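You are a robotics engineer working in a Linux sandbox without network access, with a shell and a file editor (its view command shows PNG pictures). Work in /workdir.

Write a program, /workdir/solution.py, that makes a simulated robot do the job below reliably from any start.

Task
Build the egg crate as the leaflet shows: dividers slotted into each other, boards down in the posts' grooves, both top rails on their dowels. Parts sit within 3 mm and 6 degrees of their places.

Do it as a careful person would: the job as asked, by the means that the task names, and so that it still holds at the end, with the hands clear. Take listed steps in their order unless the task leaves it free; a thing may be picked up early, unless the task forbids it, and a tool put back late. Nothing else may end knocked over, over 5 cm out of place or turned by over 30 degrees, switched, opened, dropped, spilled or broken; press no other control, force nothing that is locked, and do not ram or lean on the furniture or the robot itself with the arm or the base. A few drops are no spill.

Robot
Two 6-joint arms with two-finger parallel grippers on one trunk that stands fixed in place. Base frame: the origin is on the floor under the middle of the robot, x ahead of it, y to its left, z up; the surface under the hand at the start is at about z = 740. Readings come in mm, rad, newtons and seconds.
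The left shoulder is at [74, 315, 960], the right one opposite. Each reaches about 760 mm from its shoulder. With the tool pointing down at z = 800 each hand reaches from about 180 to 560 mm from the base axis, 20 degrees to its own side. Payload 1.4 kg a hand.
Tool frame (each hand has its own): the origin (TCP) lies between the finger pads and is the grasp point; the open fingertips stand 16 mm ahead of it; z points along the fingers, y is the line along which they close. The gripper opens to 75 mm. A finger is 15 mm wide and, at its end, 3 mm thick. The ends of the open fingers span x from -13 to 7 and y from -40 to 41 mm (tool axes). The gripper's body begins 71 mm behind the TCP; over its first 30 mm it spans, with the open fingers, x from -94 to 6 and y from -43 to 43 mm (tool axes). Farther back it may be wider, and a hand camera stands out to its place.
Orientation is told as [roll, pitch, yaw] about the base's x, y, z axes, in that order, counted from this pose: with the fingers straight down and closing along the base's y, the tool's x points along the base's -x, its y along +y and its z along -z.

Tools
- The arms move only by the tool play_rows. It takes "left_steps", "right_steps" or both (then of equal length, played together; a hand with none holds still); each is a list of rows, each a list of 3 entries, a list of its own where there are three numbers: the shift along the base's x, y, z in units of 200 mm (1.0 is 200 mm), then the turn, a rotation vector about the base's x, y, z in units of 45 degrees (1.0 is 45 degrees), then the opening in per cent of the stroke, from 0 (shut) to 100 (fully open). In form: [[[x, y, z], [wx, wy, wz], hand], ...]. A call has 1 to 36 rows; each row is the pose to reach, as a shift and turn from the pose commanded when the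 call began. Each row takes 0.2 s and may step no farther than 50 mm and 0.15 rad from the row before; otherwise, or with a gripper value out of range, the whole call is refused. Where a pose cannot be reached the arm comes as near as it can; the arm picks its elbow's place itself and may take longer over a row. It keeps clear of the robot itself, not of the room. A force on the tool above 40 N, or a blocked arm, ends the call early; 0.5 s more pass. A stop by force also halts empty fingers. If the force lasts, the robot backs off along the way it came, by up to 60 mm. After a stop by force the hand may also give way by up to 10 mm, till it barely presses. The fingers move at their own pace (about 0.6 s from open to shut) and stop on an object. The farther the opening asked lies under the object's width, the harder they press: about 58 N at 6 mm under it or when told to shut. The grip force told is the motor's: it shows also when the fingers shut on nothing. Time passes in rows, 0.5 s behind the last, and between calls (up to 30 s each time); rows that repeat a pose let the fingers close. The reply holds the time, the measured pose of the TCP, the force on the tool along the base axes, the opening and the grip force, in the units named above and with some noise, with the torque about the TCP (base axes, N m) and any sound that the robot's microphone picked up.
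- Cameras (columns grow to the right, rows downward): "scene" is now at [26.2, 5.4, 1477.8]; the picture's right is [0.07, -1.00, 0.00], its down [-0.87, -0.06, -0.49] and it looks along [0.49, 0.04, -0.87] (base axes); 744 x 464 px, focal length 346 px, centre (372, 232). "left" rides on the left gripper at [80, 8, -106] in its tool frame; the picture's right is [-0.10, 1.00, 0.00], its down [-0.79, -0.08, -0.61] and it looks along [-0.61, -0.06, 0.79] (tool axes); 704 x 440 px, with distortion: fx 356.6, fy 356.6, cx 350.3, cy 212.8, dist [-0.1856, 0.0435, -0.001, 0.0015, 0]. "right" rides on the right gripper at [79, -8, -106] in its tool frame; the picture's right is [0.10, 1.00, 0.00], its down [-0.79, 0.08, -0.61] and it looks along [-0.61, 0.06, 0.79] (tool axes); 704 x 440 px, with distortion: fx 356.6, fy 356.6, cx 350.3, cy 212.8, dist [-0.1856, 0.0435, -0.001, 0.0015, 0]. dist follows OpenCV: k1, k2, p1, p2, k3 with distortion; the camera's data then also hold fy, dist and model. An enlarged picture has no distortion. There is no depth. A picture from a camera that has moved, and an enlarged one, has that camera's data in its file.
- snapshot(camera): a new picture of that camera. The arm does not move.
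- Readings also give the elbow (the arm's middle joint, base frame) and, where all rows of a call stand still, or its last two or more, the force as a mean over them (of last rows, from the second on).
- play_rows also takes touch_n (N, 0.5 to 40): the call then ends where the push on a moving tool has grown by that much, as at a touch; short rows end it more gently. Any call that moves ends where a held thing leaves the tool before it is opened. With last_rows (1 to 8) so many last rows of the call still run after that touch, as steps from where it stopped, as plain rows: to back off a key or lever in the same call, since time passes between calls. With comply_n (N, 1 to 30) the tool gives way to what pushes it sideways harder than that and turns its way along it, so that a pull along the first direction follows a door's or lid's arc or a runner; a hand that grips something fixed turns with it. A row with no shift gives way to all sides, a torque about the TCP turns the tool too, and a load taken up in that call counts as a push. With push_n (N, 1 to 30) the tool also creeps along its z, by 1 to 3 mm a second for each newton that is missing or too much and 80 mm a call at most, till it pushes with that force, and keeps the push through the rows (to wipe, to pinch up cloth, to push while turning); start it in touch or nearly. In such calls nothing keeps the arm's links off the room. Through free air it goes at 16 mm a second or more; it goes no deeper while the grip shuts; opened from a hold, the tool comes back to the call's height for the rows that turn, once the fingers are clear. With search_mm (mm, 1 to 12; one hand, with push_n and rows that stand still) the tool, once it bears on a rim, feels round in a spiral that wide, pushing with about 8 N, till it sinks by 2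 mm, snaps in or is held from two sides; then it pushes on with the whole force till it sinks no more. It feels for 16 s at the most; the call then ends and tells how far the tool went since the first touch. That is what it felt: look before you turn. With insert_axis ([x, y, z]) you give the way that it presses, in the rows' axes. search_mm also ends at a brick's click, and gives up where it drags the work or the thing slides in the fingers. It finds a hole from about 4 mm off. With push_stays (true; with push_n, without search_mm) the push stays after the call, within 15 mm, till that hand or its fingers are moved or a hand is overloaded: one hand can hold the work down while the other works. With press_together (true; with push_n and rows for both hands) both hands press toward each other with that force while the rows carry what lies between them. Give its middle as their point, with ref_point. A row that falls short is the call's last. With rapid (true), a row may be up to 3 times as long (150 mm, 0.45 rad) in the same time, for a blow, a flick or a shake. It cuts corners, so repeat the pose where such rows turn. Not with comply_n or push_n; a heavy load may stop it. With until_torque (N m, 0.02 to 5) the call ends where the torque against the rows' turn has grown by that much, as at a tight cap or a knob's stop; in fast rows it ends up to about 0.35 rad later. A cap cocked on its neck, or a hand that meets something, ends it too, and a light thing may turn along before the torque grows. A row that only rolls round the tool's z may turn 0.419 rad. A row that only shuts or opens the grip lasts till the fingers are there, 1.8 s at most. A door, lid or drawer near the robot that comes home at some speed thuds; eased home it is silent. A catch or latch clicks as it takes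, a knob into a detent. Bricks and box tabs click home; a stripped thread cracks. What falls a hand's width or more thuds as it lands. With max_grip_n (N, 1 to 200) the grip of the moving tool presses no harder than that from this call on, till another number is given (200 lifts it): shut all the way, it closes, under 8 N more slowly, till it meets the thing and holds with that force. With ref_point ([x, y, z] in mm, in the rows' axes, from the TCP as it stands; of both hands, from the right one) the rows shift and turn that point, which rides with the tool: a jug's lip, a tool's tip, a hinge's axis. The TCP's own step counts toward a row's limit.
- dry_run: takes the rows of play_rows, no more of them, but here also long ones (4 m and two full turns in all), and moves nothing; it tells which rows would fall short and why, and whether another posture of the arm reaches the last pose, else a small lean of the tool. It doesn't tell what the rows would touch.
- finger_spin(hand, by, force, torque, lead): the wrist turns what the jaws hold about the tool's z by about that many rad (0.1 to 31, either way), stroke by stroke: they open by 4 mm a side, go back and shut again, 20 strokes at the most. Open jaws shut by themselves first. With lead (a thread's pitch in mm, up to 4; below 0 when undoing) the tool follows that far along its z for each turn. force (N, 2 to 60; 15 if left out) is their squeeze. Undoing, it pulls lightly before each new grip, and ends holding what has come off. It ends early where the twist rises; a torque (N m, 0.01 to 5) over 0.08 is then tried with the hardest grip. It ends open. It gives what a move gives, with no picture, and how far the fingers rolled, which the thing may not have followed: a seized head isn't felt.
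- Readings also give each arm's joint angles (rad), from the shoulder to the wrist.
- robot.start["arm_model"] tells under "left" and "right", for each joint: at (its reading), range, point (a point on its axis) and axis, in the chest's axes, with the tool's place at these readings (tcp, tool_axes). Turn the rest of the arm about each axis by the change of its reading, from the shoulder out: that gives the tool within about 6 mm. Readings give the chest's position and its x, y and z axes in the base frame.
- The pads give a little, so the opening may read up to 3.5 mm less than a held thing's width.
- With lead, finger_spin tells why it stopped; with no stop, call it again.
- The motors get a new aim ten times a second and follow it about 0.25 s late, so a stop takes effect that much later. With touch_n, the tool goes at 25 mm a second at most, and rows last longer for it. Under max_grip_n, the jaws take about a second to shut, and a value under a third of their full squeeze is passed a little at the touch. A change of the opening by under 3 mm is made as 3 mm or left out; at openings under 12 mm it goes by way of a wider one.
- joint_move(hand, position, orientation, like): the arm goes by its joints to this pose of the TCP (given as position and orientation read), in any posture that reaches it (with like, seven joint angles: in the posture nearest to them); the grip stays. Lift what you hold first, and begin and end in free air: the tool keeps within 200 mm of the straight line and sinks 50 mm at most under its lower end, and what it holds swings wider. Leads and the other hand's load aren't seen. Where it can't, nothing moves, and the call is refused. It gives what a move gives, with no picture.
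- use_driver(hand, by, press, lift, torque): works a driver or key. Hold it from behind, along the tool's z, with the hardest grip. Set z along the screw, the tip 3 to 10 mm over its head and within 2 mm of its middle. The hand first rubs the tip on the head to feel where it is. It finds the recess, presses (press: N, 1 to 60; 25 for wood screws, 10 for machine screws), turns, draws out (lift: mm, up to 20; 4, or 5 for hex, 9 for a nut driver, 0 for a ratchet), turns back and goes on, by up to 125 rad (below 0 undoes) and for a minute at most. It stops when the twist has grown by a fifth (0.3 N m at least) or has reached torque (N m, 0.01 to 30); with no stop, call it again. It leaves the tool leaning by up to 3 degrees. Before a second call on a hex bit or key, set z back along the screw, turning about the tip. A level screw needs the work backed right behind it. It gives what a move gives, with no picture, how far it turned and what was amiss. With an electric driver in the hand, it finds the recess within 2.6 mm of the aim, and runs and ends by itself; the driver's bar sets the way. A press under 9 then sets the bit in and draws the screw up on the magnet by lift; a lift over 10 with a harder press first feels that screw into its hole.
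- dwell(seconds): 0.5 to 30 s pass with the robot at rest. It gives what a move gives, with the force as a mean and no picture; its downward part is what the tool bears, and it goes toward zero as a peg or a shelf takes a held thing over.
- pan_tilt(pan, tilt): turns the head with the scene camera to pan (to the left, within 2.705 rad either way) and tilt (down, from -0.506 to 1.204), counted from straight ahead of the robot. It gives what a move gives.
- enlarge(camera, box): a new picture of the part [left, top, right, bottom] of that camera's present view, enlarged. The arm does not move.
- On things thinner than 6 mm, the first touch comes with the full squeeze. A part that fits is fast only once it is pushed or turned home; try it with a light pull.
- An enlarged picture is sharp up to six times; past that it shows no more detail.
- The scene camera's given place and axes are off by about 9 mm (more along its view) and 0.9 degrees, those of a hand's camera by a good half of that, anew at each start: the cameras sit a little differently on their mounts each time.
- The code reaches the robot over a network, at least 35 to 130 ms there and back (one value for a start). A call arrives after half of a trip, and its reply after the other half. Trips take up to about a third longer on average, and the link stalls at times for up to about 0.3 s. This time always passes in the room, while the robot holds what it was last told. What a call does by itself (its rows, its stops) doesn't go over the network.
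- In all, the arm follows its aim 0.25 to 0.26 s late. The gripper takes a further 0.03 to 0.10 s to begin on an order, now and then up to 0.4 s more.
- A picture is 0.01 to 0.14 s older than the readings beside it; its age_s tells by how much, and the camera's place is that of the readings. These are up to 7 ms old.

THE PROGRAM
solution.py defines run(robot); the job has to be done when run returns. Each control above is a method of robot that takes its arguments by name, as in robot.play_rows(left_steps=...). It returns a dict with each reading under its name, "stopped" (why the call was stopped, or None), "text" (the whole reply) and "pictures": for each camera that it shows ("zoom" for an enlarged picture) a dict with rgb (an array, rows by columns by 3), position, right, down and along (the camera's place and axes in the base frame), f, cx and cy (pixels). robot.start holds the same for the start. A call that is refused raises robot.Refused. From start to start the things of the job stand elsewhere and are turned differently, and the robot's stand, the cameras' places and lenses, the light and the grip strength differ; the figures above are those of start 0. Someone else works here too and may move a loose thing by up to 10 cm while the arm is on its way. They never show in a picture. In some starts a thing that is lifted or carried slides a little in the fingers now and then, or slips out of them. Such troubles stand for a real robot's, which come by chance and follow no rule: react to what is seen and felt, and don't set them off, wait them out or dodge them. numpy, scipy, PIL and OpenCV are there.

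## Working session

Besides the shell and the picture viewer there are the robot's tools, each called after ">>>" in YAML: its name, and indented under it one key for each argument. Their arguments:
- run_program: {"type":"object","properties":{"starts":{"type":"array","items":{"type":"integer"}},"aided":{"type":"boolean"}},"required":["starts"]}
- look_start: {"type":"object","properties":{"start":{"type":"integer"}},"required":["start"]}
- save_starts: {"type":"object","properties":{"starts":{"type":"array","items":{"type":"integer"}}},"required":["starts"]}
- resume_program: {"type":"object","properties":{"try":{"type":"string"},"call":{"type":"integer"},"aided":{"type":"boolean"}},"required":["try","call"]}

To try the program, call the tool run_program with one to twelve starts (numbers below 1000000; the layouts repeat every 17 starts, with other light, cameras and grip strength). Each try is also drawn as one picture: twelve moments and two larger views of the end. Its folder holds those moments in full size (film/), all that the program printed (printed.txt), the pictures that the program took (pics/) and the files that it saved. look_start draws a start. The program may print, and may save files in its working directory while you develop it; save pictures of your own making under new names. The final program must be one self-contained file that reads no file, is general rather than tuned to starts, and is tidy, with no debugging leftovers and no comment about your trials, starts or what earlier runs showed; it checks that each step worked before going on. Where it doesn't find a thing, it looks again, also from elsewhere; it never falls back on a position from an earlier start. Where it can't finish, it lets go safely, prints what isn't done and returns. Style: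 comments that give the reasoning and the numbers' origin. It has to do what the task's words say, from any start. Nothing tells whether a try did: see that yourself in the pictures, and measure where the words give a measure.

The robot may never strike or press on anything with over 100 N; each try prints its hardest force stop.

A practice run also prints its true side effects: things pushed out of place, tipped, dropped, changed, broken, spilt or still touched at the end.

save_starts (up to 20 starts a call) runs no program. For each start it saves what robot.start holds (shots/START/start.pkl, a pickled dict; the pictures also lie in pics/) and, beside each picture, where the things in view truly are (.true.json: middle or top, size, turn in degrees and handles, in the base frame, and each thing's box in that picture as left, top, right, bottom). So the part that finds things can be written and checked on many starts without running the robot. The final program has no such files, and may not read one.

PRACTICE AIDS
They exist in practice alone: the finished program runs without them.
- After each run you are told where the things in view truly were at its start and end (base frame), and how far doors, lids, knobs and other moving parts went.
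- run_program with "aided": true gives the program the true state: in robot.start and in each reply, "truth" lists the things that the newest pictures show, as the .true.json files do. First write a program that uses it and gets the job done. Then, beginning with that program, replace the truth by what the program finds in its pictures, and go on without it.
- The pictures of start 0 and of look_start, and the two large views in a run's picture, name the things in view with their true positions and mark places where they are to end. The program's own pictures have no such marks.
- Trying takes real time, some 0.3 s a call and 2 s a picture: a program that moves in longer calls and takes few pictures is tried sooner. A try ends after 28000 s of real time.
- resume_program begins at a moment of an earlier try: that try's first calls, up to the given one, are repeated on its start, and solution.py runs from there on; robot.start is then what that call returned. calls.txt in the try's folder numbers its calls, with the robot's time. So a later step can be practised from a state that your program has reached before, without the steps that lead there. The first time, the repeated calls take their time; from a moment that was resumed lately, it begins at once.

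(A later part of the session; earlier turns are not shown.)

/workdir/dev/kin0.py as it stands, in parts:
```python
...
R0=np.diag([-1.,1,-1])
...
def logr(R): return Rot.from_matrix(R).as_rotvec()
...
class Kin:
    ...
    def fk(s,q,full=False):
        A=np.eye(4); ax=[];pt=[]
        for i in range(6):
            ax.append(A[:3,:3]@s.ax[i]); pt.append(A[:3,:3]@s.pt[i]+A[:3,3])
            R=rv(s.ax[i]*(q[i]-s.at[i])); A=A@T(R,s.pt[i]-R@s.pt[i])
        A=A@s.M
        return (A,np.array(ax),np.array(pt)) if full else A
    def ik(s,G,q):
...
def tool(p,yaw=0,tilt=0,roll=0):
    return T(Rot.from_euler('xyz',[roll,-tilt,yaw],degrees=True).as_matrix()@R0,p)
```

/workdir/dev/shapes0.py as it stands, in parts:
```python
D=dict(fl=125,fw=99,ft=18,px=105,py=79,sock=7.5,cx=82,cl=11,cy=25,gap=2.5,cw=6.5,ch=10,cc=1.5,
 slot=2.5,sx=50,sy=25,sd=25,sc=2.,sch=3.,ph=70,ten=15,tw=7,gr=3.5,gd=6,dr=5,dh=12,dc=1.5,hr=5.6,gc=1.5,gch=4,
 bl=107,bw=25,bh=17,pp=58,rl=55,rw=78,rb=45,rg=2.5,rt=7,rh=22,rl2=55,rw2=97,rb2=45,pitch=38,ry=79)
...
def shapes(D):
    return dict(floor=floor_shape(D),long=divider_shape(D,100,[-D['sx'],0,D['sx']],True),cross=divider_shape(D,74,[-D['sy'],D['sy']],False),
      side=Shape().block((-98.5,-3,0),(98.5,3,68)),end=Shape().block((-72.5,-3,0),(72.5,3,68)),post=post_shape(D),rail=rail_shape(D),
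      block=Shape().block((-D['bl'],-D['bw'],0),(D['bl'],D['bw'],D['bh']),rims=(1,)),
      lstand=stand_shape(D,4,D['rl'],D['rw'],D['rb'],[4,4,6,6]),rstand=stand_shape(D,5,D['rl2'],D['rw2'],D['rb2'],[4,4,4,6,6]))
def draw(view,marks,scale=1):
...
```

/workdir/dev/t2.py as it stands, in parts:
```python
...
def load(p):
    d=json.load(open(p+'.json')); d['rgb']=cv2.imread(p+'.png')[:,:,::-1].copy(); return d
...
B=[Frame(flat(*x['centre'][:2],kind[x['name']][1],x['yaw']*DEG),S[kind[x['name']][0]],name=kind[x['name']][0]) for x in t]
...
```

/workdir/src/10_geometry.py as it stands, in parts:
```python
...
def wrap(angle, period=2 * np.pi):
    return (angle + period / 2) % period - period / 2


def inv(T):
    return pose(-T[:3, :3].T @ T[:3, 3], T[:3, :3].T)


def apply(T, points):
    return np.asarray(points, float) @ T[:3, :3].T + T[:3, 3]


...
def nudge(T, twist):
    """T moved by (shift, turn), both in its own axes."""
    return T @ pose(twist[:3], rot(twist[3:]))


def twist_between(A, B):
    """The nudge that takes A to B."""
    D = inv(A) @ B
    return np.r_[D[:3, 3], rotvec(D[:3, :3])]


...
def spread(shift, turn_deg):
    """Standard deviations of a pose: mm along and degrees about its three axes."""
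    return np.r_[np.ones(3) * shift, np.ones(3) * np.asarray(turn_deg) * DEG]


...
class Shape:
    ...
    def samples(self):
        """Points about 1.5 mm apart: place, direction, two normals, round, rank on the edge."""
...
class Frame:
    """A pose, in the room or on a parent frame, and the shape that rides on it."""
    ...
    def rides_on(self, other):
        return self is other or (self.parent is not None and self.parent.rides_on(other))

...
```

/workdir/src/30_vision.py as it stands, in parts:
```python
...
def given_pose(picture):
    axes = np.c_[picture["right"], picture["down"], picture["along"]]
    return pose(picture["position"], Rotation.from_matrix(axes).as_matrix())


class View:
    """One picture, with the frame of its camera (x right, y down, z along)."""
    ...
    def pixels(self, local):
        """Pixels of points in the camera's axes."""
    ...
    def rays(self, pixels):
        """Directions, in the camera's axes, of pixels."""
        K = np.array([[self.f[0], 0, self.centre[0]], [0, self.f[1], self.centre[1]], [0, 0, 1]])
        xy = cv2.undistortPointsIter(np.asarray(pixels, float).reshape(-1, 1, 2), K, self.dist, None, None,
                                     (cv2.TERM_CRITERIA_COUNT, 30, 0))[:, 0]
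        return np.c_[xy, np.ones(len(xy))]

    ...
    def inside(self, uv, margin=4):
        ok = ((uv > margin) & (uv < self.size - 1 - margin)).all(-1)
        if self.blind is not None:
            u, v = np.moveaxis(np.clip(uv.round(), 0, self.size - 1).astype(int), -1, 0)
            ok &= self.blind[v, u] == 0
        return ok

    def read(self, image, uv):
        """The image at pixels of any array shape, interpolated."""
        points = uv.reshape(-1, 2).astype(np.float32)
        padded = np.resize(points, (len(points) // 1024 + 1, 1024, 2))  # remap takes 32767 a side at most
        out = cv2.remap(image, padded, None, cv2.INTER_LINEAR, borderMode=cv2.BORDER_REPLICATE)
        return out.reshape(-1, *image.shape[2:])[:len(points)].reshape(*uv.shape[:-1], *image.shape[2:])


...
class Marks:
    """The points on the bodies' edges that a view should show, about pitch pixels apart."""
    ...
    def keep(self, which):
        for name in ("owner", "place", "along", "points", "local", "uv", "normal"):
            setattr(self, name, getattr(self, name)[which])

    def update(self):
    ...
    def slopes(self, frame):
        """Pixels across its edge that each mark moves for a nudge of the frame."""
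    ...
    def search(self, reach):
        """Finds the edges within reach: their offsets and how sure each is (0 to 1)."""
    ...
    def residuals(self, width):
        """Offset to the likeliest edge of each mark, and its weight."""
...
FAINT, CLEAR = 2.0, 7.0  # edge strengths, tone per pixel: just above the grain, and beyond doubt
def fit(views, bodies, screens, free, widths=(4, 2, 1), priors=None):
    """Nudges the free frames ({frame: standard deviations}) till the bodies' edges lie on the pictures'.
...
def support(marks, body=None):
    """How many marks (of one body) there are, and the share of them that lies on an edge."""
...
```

View /workdir/dev/a.png

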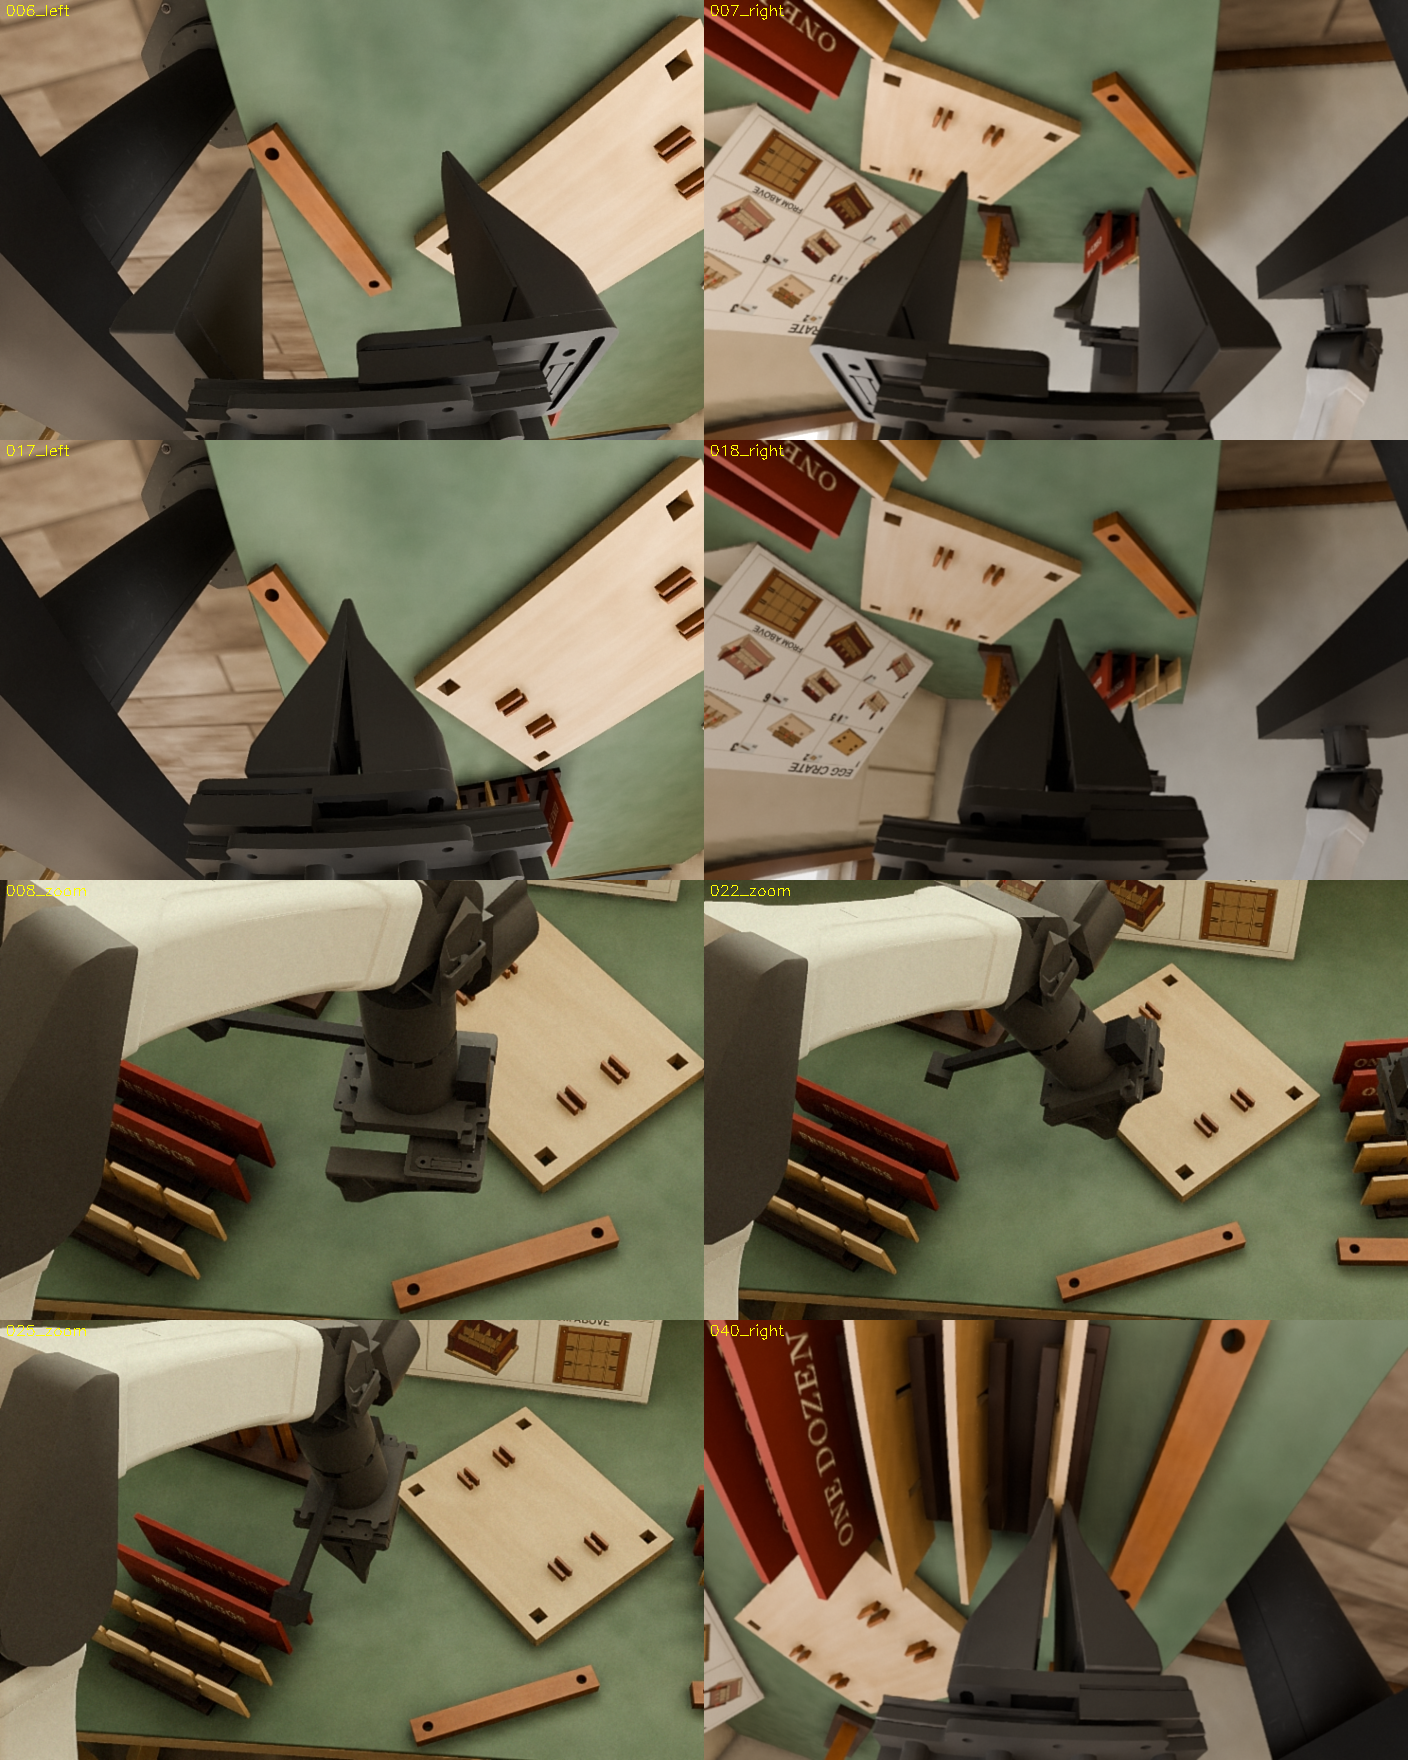

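```bash
cd /workdir
cat >> src/30_vision.py <<'E'
def edge_distances(view):
    """For each of 8 directions, the distance of every pixel to an edge that runs that way."""
    if not hasattr(view, "distances"):
        gx, gy = (cv2.Sobel(view.tone, cv2.CV_32F, *order) / 8 for order in ((1, 0), (0, 1)))
        xx, yy, xy = (gx * gx).sum(2), (gy * gy).sum(2), (gx * gy).sum(2)
        angle = 0.5 * np.arctan2(2 * xy, xx - yy)
        strength = np.sqrt(xx + yy) * 10
        dx, dy = ((strength * f(angle)).astype(np.int16) for f in (np.cos, np.sin))
        edges = cv2.Canny(dx, dy, 7 * CLEAR, 12 * CLEAR, L2gradient=True) > 0
        if view.blind is not None:
            edges &= view.blind == 0
        view.distances = np.stack([
            cv2.distanceTransform((~(edges & (np.abs(wrap(angle - k * np.pi / 8, np.pi)) < 0.3))).astype(np.uint8),
                                  cv2.DIST_L2, 3) for k in range(8)])
    return view.distances


def hunt(views, bodies, screens, frame, covariance, rng, tries=1500):
    """Moves a frame that may be many pixels off to where most of its edges meet the pictures' edges.

    Draws poses from the covariance, then ever closer round the best ones."""
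    sets = []
    for view in views:
        m = Marks(view, bodies, screens, pitch=10)
        moves = np.array([b.rides_on(frame) for b in bodies], int)[m.owner] - view.camera.rides_on(frame)
        m.keep(moves != 0)
        m.keep(rng.permutation(len(m.uv))[:300])
        if len(m.uv):
            way = np.round(np.arctan2(m.normal[:, 1], m.normal[:, 0]) * 8 / np.pi).astype(int) % 8
            sets.append((view, apply(inv(frame.world), m.points), way, inv(view.camera.world) @ frame.world))
    if not sets:
        return
    root = np.linalg.cholesky(covariance + 1e-12 * np.eye(6))

    def shown(view, points, to_camera, draws):
        twists = draws @ root.T
        R, t = Rotation.from_rotvec(twists[:, 3:]).as_matrix(), twists[:, None, :3]
        moved = (points - t) @ R if view.camera.rides_on(frame) else points @ R.transpose(0, 2, 1) + t
        return view.pixels(apply(to_camera, moved).astype(np.float32))

    # How many pixels one standard deviation makes sets the first blur.
    probe = np.r_[np.zeros((1, 6)), np.eye(6)]
    sway = max(np.sqrt(((uv[1:] - uv[0]) ** 2).sum((0, 2)).mean())
               for uv in (shown(v, p, T, probe) for v, p, _, T in sets))
    draws = rng.normal(size=(tries, 6)) * 1.2
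    step = 0.35
    for _ in range(5):
        blur, score = max(1.5, 0.45 * step * sway), 0
        for view, points, way, to_camera in sets:
            uv = shown(view, points, to_camera, draws)
            u, v = np.moveaxis(np.clip(uv.round(), 0, view.size - 1).astype(int), -1, 0)
            near = 1 / (1 + (edge_distances(view)[way, v, u] / blur) ** 2)
            score = score + np.where(view.inside(uv, 0), near, 0.25).sum(1)
        score = score / sum(len(s[1]) for s in sets) - 0.004 * (draws ** 2).sum(1)
        best = draws[np.argsort(-score)[:max(4, int(step * 90))]]
        draws = np.r_[best, best[rng.integers(len(best), size=tries // 2)] + step * rng.normal(size=(tries // 2, 6))]
        step *= 0.5
    frame.local = nudge(frame.local, root @ best[0])


E
cat > dev/t3.py <<'E'
exec(open('dev/t2.py').read().split("if __name__")[0])
rng=np.random.default_rng(0)
def maskfor(view,h,native):
    # hand-drawn outline of the open fingers in the native picture
    P=np.array([(255,158),(272,190),(272,368),(350,368),(350,328),(450,322),(435,175),(440,140),(455,145),(490,195),(590,265),(628,322),(600,385),(560,440),(150,440),(100,335),(125,290),(215,205)],float)
    if h=='right': P=np.c_[704-P[:,0]+2,P[:,1]+20][::-1]; P[:,1]=np.where(P[:,1]>435,440,P[:,1]-2)
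    P=np.concatenate([np.linspace(a,b,8,endpoint=False) for a,b in zip(P,np.roll(P,-1,0))])
    uv=view.pixels(native.rays(P)*100)
    m=np.zeros(view.size[::-1],np.uint8); cv2.fillPoly(m,[uv.round().astype(np.int32)],1); view.blind=m
groups=[]
P=[load('runs/003_start0/pics/%03d_zoom'%i) for i in (8,9,10)]
im=cv2.imread('runs/003_start0/cross.png'); P.append(dict(P[0],f=1457.5,cx=-167.9,cy=282.6,rgb=im[:,:,::-1].copy()))
cam=Frame(given_pose(P[0])); V=[View(p,cam) for p in P]
fit(V,B[:16],B,{cam:spread(9,.9)},widths=(16,8,4,2))
groups.append((cam,V,'scene',None,given_pose(P[0])))
ims=[]
for run in ['008_start0','004_start0']:
  log=pickle.load(open(f'runs/{run}/log.pkl','rb'))
  for i,e in enumerate(log):
    if e['tag']=='snap':
        h=list(e['pictures'])[0]; p=e['pictures'][h]
        cam=Frame(given_pose(p)); v=View(p,cam); maskfor(v,h,v); V=[v]
        for z in log[i+1:]:
            if z['tag']!='zoom': break
            V.append(View(z['pictures']['zoom'],cam)); maskfor(V[-1],h,v)
        t0=time.time()
        hunt([v],B[:16],B,cam,np.diag(spread(8,3)**2),rng); t1=time.time()
        m,C=fit([v],B[:16],B,{cam:spread(8,3)},widths=(4,2,1))
        print(run,i,h,'%.2f %.2f'%(t1-t0,time.time()-t1),twist_between(given_pose(p),cam.local)/spread(1,1),support(m))
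        ims.append(draw(v,m))
        if support(m)[1]>.55 and support(m)[0]>300: groups.append((cam,V,h,log[i-1],given_pose(p)))
pickle.dump(([(c.local,[(v.rgb,v.f,v.centre,v.dist,v.blind) for v in V],h,{k:x for k,x in (r or {}).items() if k!='pictures'},g) for c,V,h,r,g in groups]),open('dev/groups.pkl','wb'))
cv2.imwrite('dev/a.png',np.vstack([np.hstack(ims[i:i+2]) for i in (2,8)]))
E
python3 dev/t3.py
```

```text
008_start0 3 left 0.26 0.04 [ 6.68  6.37  1.62  1.15 -2.09  1.26] (829, np.float64(0.8685162846803377))
008_start0 6 left 0.22 0.03 [ 9.39  7.14  1.74  1.94 -2.15  1.4 ] (505, np.float64(0.8237623762376237))
008_start0 9 left 0.22 0.04 [ 9.96  5.81  2.27  2.02 -1.99  1.44] (664, np.float64(0.7771084337349398))
008_start0 16 left 0.22 0.03 [ 6.38  6.73  2.73  1.57 -1.8   1.09] (524, np.float64(0.8435114503816794))
008_start0 20 left 0.22 0.03 [ 3.72  8.69  2.41  1.37 -1.09  1.69] (622, np.float64(0.8810289389067524))
008_start0 24 left 0.22 0.03 [ 5.13  8.03  2.07  1.09 -2.04  0.57] (563, np.float64(0.8010657193605684))
008_start0 29 left 0.16 0.03 [ 6.73  7.78  4.76 -0.52 -3.07  0.32] (302, np.float64(0.7483443708609272))
008_start0 32 right 0.23 0.05 [ 6.15 -4.16 -5.16 -1.37 -1.84 -1.75] (941, np.float64(0.8065887353878852))
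008_start0 35 right 0.25 0.04 [ 4.54  4.   -5.47  1.45 -2.33 -1.55] (669, np.float64(0.8699551569506726))
008_start0 39 right 0.24 0.04 [ 3.48 -4.32 -6.7  -1.84 -1.2  -0.97] (803, np.float64(0.8704856787048568))
004_start0 3 left 0.23 0.04 [ 6.48  6.29  1.64  1.18 -2.12  1.21] (831, np.float64(0.8712394705174489))
004_start0 5 left 0.22 0.03 [ 9.61  7.23  1.38  2.1  -2.31  1.5 ] (486, np.float64(0.8292181069958847))
004_start0 7 left 0.22 0.04 [ 9.12  5.78  1.26  2.32 -2.01  1.39] (652, np.float64(0.8067484662576687))
004_start0 9 left 0.23 0.03 [ 7.59  6.81  3.24  1.4  -1.62  1.08] (517, np.float64(0.8317214700193424))
004_start0 11 left 0.21 0.03 [ 4.99  8.36  2.76  1.46 -1.47  2.12] (640, np.float64(0.86875))
004_start0 13 left 0.22 0.03 [ 5.95  2.    3.24 -1.13 -2.01  0.22] (636, np.float64(0.8270440251572327))
004_start0 15 left 0.15 0.03 [ 6.41  7.03  6.2  -0.58 -3.15  0.36] (278, np.float64(0.7050359712230215))
004_start0 17 right 0.22 0.04 [ 6.25 -4.47 -5.11 -1.31 -1.74 -1.83] (909, np.float64(0.8173817381738174))
004_start0 19 right 0.19 0.04 [ 5.78  4.05 -5.26  1.36 -2.73 -1.08] (713, np.float64(0.8513323983169705))
004_start0 21 right 0.20 0.03 [-4.45 -7.82 -5.79 -1.98  1.41  0.35] (642, np.float64(0.838006230529595))
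```

View /workdir/dev/a.png

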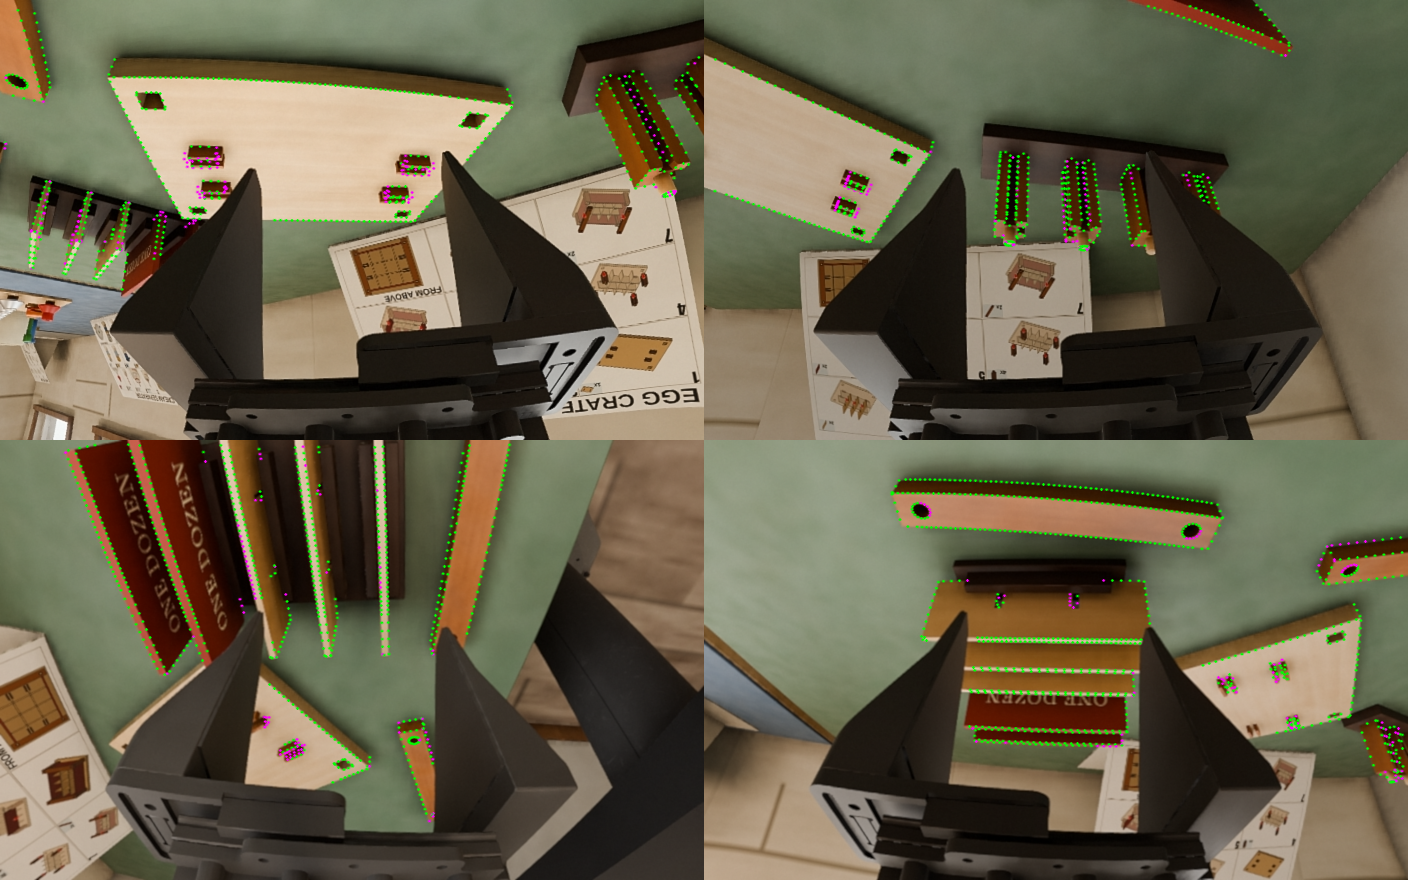

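```bash
cd /workdir; cat > dev/t4.py <<'E'
exec(open('dev/t2.py').read().split("if __name__")[0])
G=[]
for loc,vs,h,r,g in pickle.load(open('dev/groups.pkl','rb')):
    cam=Frame(loc); V=[]
    for rgb,f,c,d,bl in vs:
        v=View(dict(rgb=rgb,f=f[0],fy=f[1],cx=c[0]+.5,cy=c[1]+.5,dist=d),cam); v.blind=bl; V.append(v)
    G.append((cam,V,h,r,g))
D.update(cx=78,cl=10,cy=24,sx=48,sy=24,bl=120,bw=28,bh=16,ft=18)
def et(shape):
    out=[]
    for k,(a,b,*_) in enumerate(shape.edges):
        n=max(1,int(np.linalg.norm(b-a)/1.5)); out+=[(k,(i+.5)/n) for i in range(n)]
    return np.array(out)
def places(shape,e):
    A=np.array([x[0] for x in shape.edges]);Bb=np.array([x[1] for x in shape.edges]);k=e[:,0].astype(int)
    return A[k]+(Bb[k]-A[k])*e[:,1:]
keys=[k for k in D if k not in('ten','tw','pp','ft','pitch')]
free={g[0]:spread(9,2) for g in G}
for b in B: free[b]=spread((.7,.7,1.5),(.01,.01,.5)) if b.name in('floor','post') else spread((.7,.7,.01),(.01,.01,.5)) if b.name=='rail' else spread((.7,.7,.01),(1.5,.01,.5)) if b.name in('long','cross','side','end') else spread((3,3,.01),(.01,.01,.5))
pri={f:f.local for f in free}; D0=dict(D)
for width in (6,4,4,3,2,2,1.5,1,1,1):
    S=shapes(D)
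    for b in B: b.shape=S[b.name]
    E={n:et(s) for n,s in S.items()}; tree={n:cKDTree(s.samples[:,:6]) for n,s in S.items()}
    dP={n:[] for n in S}
    for k in keys:
        S2=shapes(dict(D,**{k:D[k]+.01}))
        for n in S: dP[n].append((places(S2[n],E[n])-places(S[n],E[n]))*100)
    dP={n:np.array(v) for n,v in dP.items()}
    H=np.diag(np.r_[np.concatenate([1/s**2 for s in free.values()]),np.ones(len(keys))/9])
    b=H@np.r_[np.concatenate([twist_between(f.local,pri[f]) for f in free]),[D0[k]-D[k] for k in keys]]
    M=[]
    for cam,V,*_ in G:
        for v in V:
            m=Marks(v,B,B); m.search(int(3*width+1)); M.append(m)
            off,w=m.residuals(width)
            Js=[m.slopes(f) for f in free]; JD=np.zeros((len(w),len(keys)))
            for i,bb in enumerate(B):
                sel=m.owner==i
                if sel.any():
                    idx=tree[bb.name].query(np.c_[m.place[sel],m.along[sel]])[1]
                    JD[sel]=np.einsum('knj,nj->nk',dP[bb.name][:,idx],Js[len(G)+i][sel,:3])
            J=np.hstack(Js+[JD])*np.sqrt(w)[:,None]/width
            H+=J.T@J; b+=J.T@(off*np.sqrt(w)/width)
    x=np.linalg.solve(H,b)
    for f,s in zip(free,x[:6*len(free)].reshape(-1,6)): f.local=nudge(f.local,s)
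    for k,s in zip(keys,x[6*len(free):]): D[k]+=s
    print(width,support(M))
sd=np.sqrt(np.diag(np.linalg.inv(H)))[6*len(free):]
print(' '.join('%s=%.2f(%.2f)'%(k,D[k],s) for k,s in zip(keys,sd)))
for b in B: print(b.name,b.local[:3,3],twist_between(pri[b],b.local)/spread(1,1))
pickle.dump((D,[b.local for b in B],[(g[0].local,g[2],g[3],g[4]) for g in G]),open('dev/fit4.pkl','wb'))
z=[m for m in M if m.view.blind is not None and not m.view.dist.any()]
ims=[draw(m.view,M) for m in z]
cv2.imwrite('dev/a.png',np.vstack([np.hstack([ims[i],ims[j]]) for i,j in((0,3),(4,6),(7,9))]))
E
time python3 dev/t4.py
```

```text
6 (26741, np.float64(0.6721139822744101))
4 (27023, np.float64(0.7735262554120564))
4 (27230, np.float64(0.7996327579875138))
3 (27551, np.float64(0.8120213422380312))
2 (27375, np.float64(0.8210776255707762))
2 (27299, np.float64(0.8238030697095131))
1.5 (27305, np.float64(0.8269913935176707))
1 (27312, np.float64(0.8293057996485061))
1 (27338, np.float64(0.8314434121003731))
1 (27355, np.float64(0.8307804788886858))
fl=125.04(0.05) fw=99.16(0.04) px=105.02(0.05) py=79.12(0.05) sock=7.43(0.02) cx=78.37(0.04) cl=11.79(0.03) cy=24.38(0.03) gap=0.58(0.04) cw=5.31(0.04) ch=10.15(0.02) cc=4.85(0.05) slot=2.37(0.03) sx=47.44(0.06) sy=26.00(0.05) sd=25.55(0.12) sc=1.53(0.07) sch=2.98(0.20) ph=70.09(0.06) gr=3.39(0.01) gd=5.90(0.04) dr=4.48(0.04) dh=11.75(0.05) dc=-0.08(0.06) hr=4.89(0.04) gc=1.19(0.07) gch=3.99(3.00) bl=115.01(0.09) bw=27.87(0.04) bh=15.77(0.13) rl=59.39(0.07) rw=75.81(0.05) rb=49.65(0.06) rg=2.96(0.02) rt=7.76(0.02) rh=21.75(0.05) rl2=59.69(0.07) rw2=98.66(0.06) rb2=49.69(0.06) ry=79.08(0.07)
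floor [574.36   6.83 757.74] [ 0.58 -0.31 -0.26  0.01 -0.    0.08]
post [678.32 398.32 756.1 ] [ 0.75 -0.1  -0.9  -0.    0.   -0.27]
post [660.1  343.25 756.  ] [ 0.27 -0.02 -1.   -0.   -0.   -0.32]
post [641.96 288.17 755.9 ] [ 0.09 -0.15 -1.1   0.    0.   -0.32]
post [623.59 233.1  755.91] [-0.03  0.43 -1.09  0.   -0.   -0.26]
long [355.17 359.44 748.  ] [-0.47 -0.02  0.    0.63 -0.    0.25]
side [425.49 329.87 748.  ] [-0.08  0.5   0.    0.62 -0.    0.24]
end [ 550.39 -244.23  748.  ] [ 0.29  0.35  0.    0.67  0.   -0.04]
rail [ 375.48 -256.72  740.  ] [ 0.69 -0.56  0.   -0.    0.    0.26]
long [390.33 344.63 748.01] [ 0.21  0.45  0.01  0.77 -0.    0.24]
side [460.8  315.27 748.01] [-0.56  0.63  0.01  0.85 -0.    0.23]
end [ 588.1  -238.39  748.02] [ 0.55  1.02  0.02  0.88  0.   -0.07]
rail [346.3   20.46 740.  ] [-0.69 -0.48 -0.    0.    0.    0.39]
cross [ 436.87 -261.9   748.  ] [-0.12 -0.11  0.   -0.05 -0.   -0.08]
cross [ 474.56 -256.01  748.  ] [-0.06 -0.43  0.    0.16 -0.   -0.08]
cross [ 512.24 -250.09  748.  ] [ 0.13  0.23  0.    0.35 -0.   -0.09]
lstand [407.71 337.2  740.  ] [-0.07 -0.34  0.   -0.   -0.    0.18]
block [650.91 315.65 740.  ] [ 0.36  0.02  0.    0.   -0.   -0.37]
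rstand [ 511.74 -250.14  740.  ] [ 0.1  -0.28 -0.    0.   -0.   -0.01]
real	0m10.610s
user	0m17.212s
sys	0m0.227s
```

View /workdir/dev/a.png

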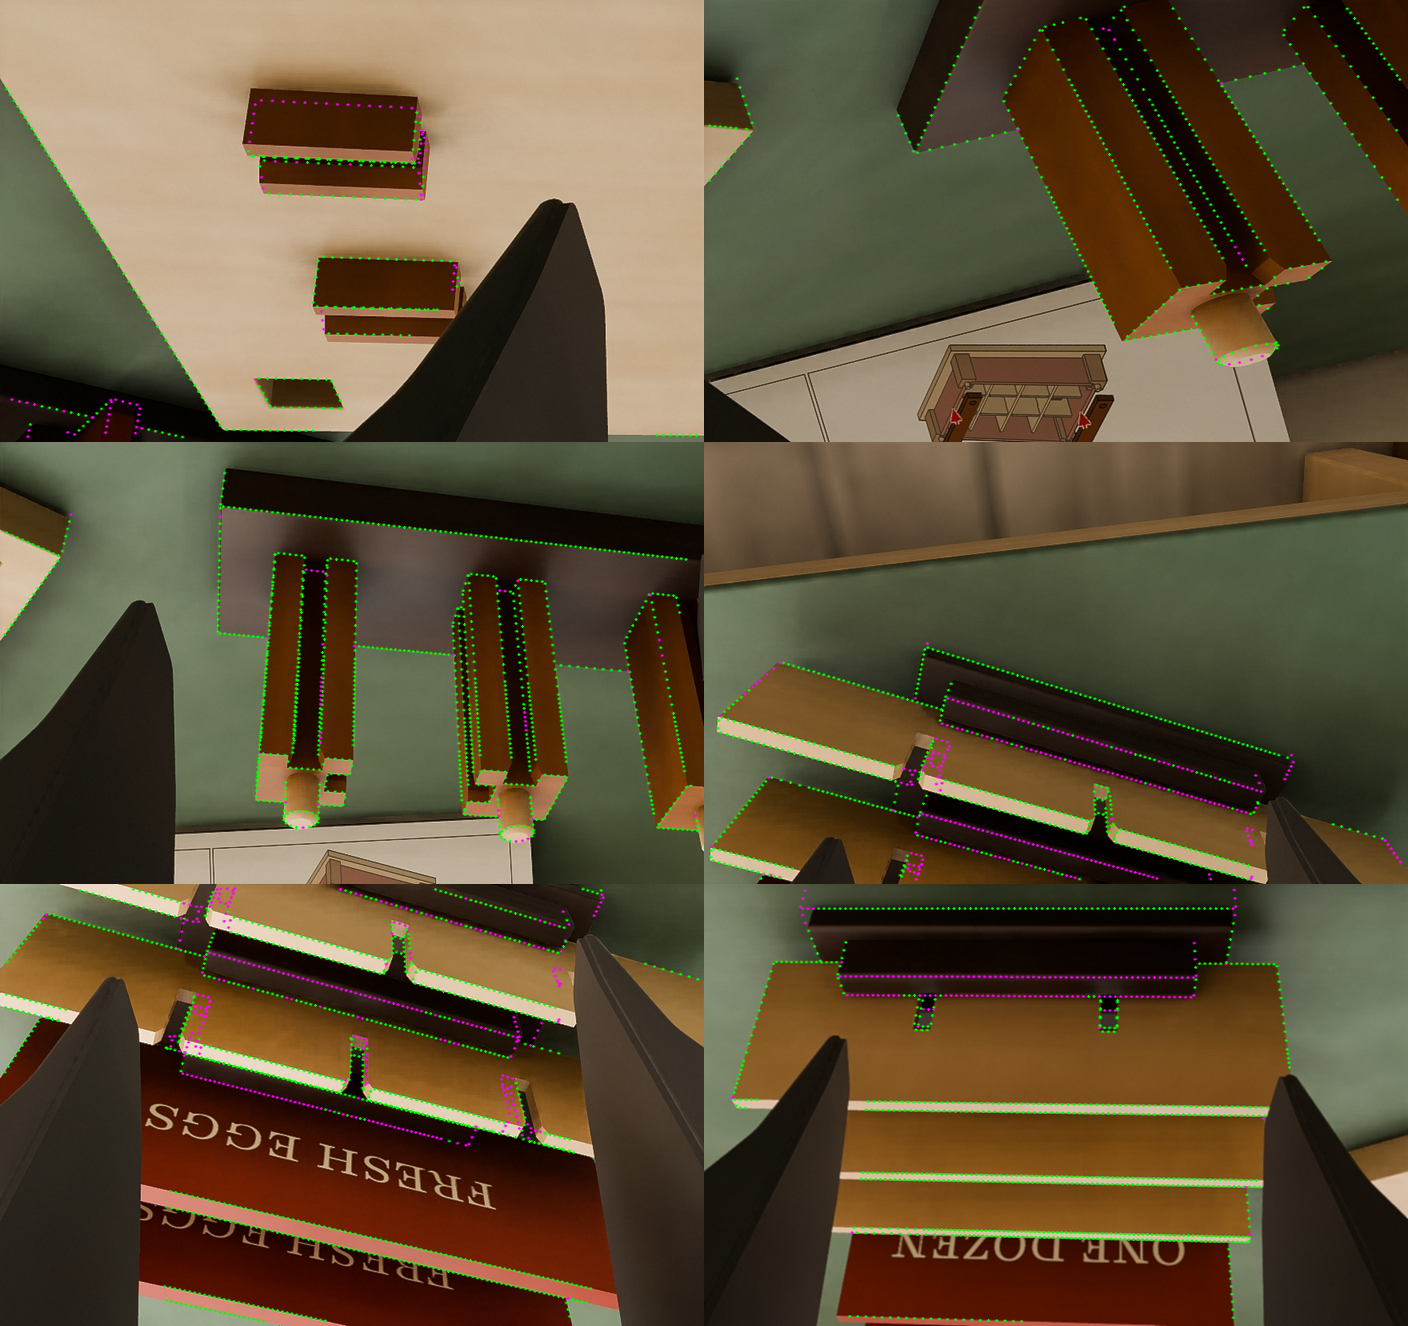

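```bash
cd /workdir; sed -i 's/^D.update.*/D.update(cx=78,cl=12,cy=26,sx=52,sy=26,bl=115,bw=28,bh=16,ft=18,gap=2.4,cw=6.4,cc=1.2,dr=4.5,dh=13,dc=1.2,gr=3.4,gc=1.2,slot=2.4,sc=1.5,rl=60,rl2=60,rb=50,rb2=50,rw=76,rw2=95,rg=2.7,rt=8,hr=4.9,sock=7.4)/' dev/t4.py; sed -i 's/for width in (6,4,4,3,2,2,1.5,1,1,1)/for width in (3,2,2,1.5,1,1,1)/; s/((0,3),(4,6),(7,9))/((0,2),(3,7))/' dev/t4.py; python3 dev/t4.py | head -9 | tail -3
```

```text
1 (27344, np.float64(0.8506802223522528))
fl=124.93(0.04) fw=99.16(0.04) px=104.96(0.05) py=79.13(0.05) sock=7.43(0.02) cx=78.08(0.03) cl=12.01(0.01) cy=26.01(0.02) gap=2.32(0.04) cw=6.97(0.02) ch=10.12(0.02) cc=1.48(0.05) slot=2.42(0.02) sx=52.08(0.04) sy=26.00(0.05) sd=26.02(0.11) sc=1.47(0.05) sch=3.49(0.19) ph=70.06(0.06) gr=3.39(0.01) gd=5.90(0.04) dr=4.48(0.04) dh=13.01(0.05) dc=1.39(0.07) hr=4.88(0.04) gc=1.19(0.07) gch=3.99(3.00) bl=114.94(0.09) bw=27.91(0.04) bh=15.42(0.14) rl=59.71(0.05) rw=75.98(0.05) rb=49.77(0.06) rg=2.68(0.02) rt=8.00(0.02) rh=21.05(0.04) rl2=59.62(0.07) rw2=94.79(0.12) rb2=49.79(0.07) ry=79.03(0.07)
floor [574.29   6.87 757.74] [ 0.61 -0.39 -0.26  0.01  0.    0.08]
```

View /workdir/dev/a.png

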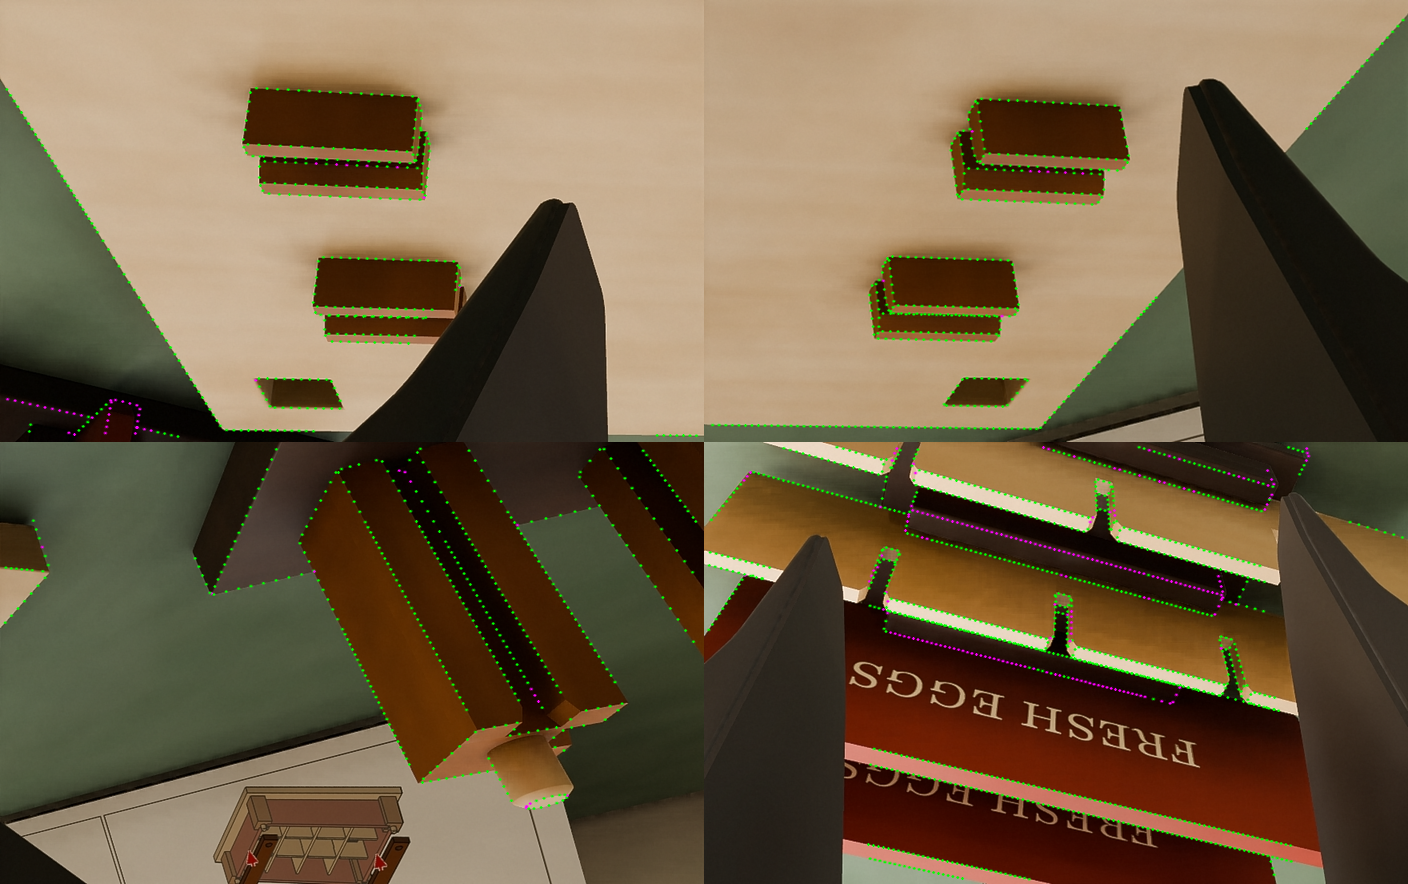

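```bash
cd /workdir
cat > dev/e6.py <<'E'
def run(robot):
    log=[]; st={}
    K={h:Kin(robot.start,h) for h in('left','right')}
    rng=np.random.default_rng(1)
    def keep(tag,r,**kw):
        d={k:v for k,v in r.items() if k not in('truth',)}; d['tag']=tag; d.update(kw); log.append(d)
        return r
    def jm(h,G):
        o=Rot.from_matrix(G[:3,:3]@R0.T).as_euler('xyz')
        r=robot.joint_move(hand=h,position=G[:3,3].tolist(),orientation=o.tolist())
        keep('jm',r,hand=h,cmd=G); st[h]=G; return r
    def rows(h,Gs):
        C=st[h]
        rs=[[((G[:3,3]-C[:3,3])/200).tolist(),(logr(G[:3,:3]@C[:3,:3].T)/(np.pi/4)).tolist(),0] for G in Gs]
        r=keep('rows',robot.play_rows(**{h+'_steps':rs}),hand=h,cmd=Gs[-1]); st[h]=Gs[-1]; return r
    for h,sg in(('left',1),('right',-1)):
        k=K[h]
        G=tool([450,sg*110,870],-sg*30,15)
        jm(h,G); rows(h,[G]*4); q0,_=k.ik(G,k.at)
        for j in range(6):
            for d in(1,-1):
                e=np.eye(6)[j]*np.radians(d)
                rows(h,[k.fk(q0+e*a) for a in(2,4,4,2,0,-1,-1)]+[k.fk(q0)]*2)
                keep('snap',robot.snapshot(camera=h),hand=h)
        for i in range(14):
            while True:
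                G=tool([rng.uniform(380,560),sg*rng.uniform(0,330),rng.uniform(870,930)],rng.uniform(-110,110),rng.uniform(0,30),rng.uniform(-10,10))
                q,e=k.ik(G,q0)
                if e<.1 and (q>k.rng[:,0]+.1).all() and (q<k.rng[:,1]-.1).all(): break
            try: jm(h,G)
            except robot.Refused: continue
            rows(h,[G]*3)
            keep('snap',robot.snapshot(camera=h),hand=h)
        jm(h,tool([250,sg*560,950]))
    pickle.dump(log,open('log.pkl','wb'))
E
cat dev/kin0.py dev/e6.py > solution.py
```

```text
(no output)
```

>>> run_program:
  starts: [0]

```text
start 0: the program ran to its end; ended at 139 s after 138 calls; force stops 0; side effects: none; picture: runs/011_start0/film.png
truly, at the start (base frame, mm): egg crate floor middle [575.0, 7.0, 754.0], turned -137.0 degrees; corner post middle [679.0, 398.0, 790.0], turned 162.0 degrees; corner post middle [660.0, 343.0, 790.0], turned 72.0 degrees; corner post middle [642.0, 288.0, 790.0], turned 162.0 degrees; corner post middle [624.0, 233.0, 790.0], turned 72.0 degrees; long divider middle [355.0, 359.0, 773.0], turned -113.0 degrees; long side board middle [425.0, 330.0, 782.0], turned -113.0 degrees; end board middle [550.0, -244.0, 782.0], turned -81.0 degrees; top rail middle [376.0, -256.0, 747.0], turned -87.0 degrees; long divider middle [390.0, 345.0, 773.0], turned -113.0 degrees; long side board middle [460.0, 315.0, 782.0], turned -113.0 degrees; end board middle [587.0, -238.0, 782.0], turned -81.0 degrees; top rail middle [347.0, 20.0, 747.0], turned -68.0 degrees; cross divider middle [437.0, -262.0, 773.0], turned -81.0 degrees; cross divider middle [475.0, -256.0, 773.0], turned -81.0 degrees; cross divider middle [512.0, -250.0, 773.0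], turned -81.0 degrees
truly, at the end (base frame, mm): egg crate floor middle [575.0, 7.0, 754.0], turned -137.0 degrees; corner post middle [679.0, 398.0, 790.0], turned 162.0 degrees; corner post middle [660.0, 343.0, 790.0], turned 72.0 degrees; corner post middle [642.0, 288.0, 790.0], turned 162.0 degrees; corner post middle [624.0, 233.0, 790.0], turned 72.0 degrees; long divider middle [355.0, 359.0, 773.0], turned -113.0 degrees; long side board middle [425.0, 330.0, 782.0], turned -113.0 degrees; end board middle [550.0, -244.0, 782.0], turned -81.0 degrees; top rail middle [376.0, -256.0, 747.0], turned -87.0 degrees; long divider middle [390.0, 345.0, 773.0], turned -113.0 degrees; long side board middle [460.0, 315.0, 782.0], turned -113.0 degrees; end board middle [587.0, -238.0, 782.0], turned -81.0 degrees; top rail middle [347.0, 20.0, 747.0], turned -68.0 degrees; cross divider middle [437.0, -262.0, 773.0], turned -81.0 degrees; cross divider middle [475.0, -256.0, 773.0], turned -81.0 degrees; cross divider middle [512.0, -250.0, 773.0], turned -81.0 degrees
```

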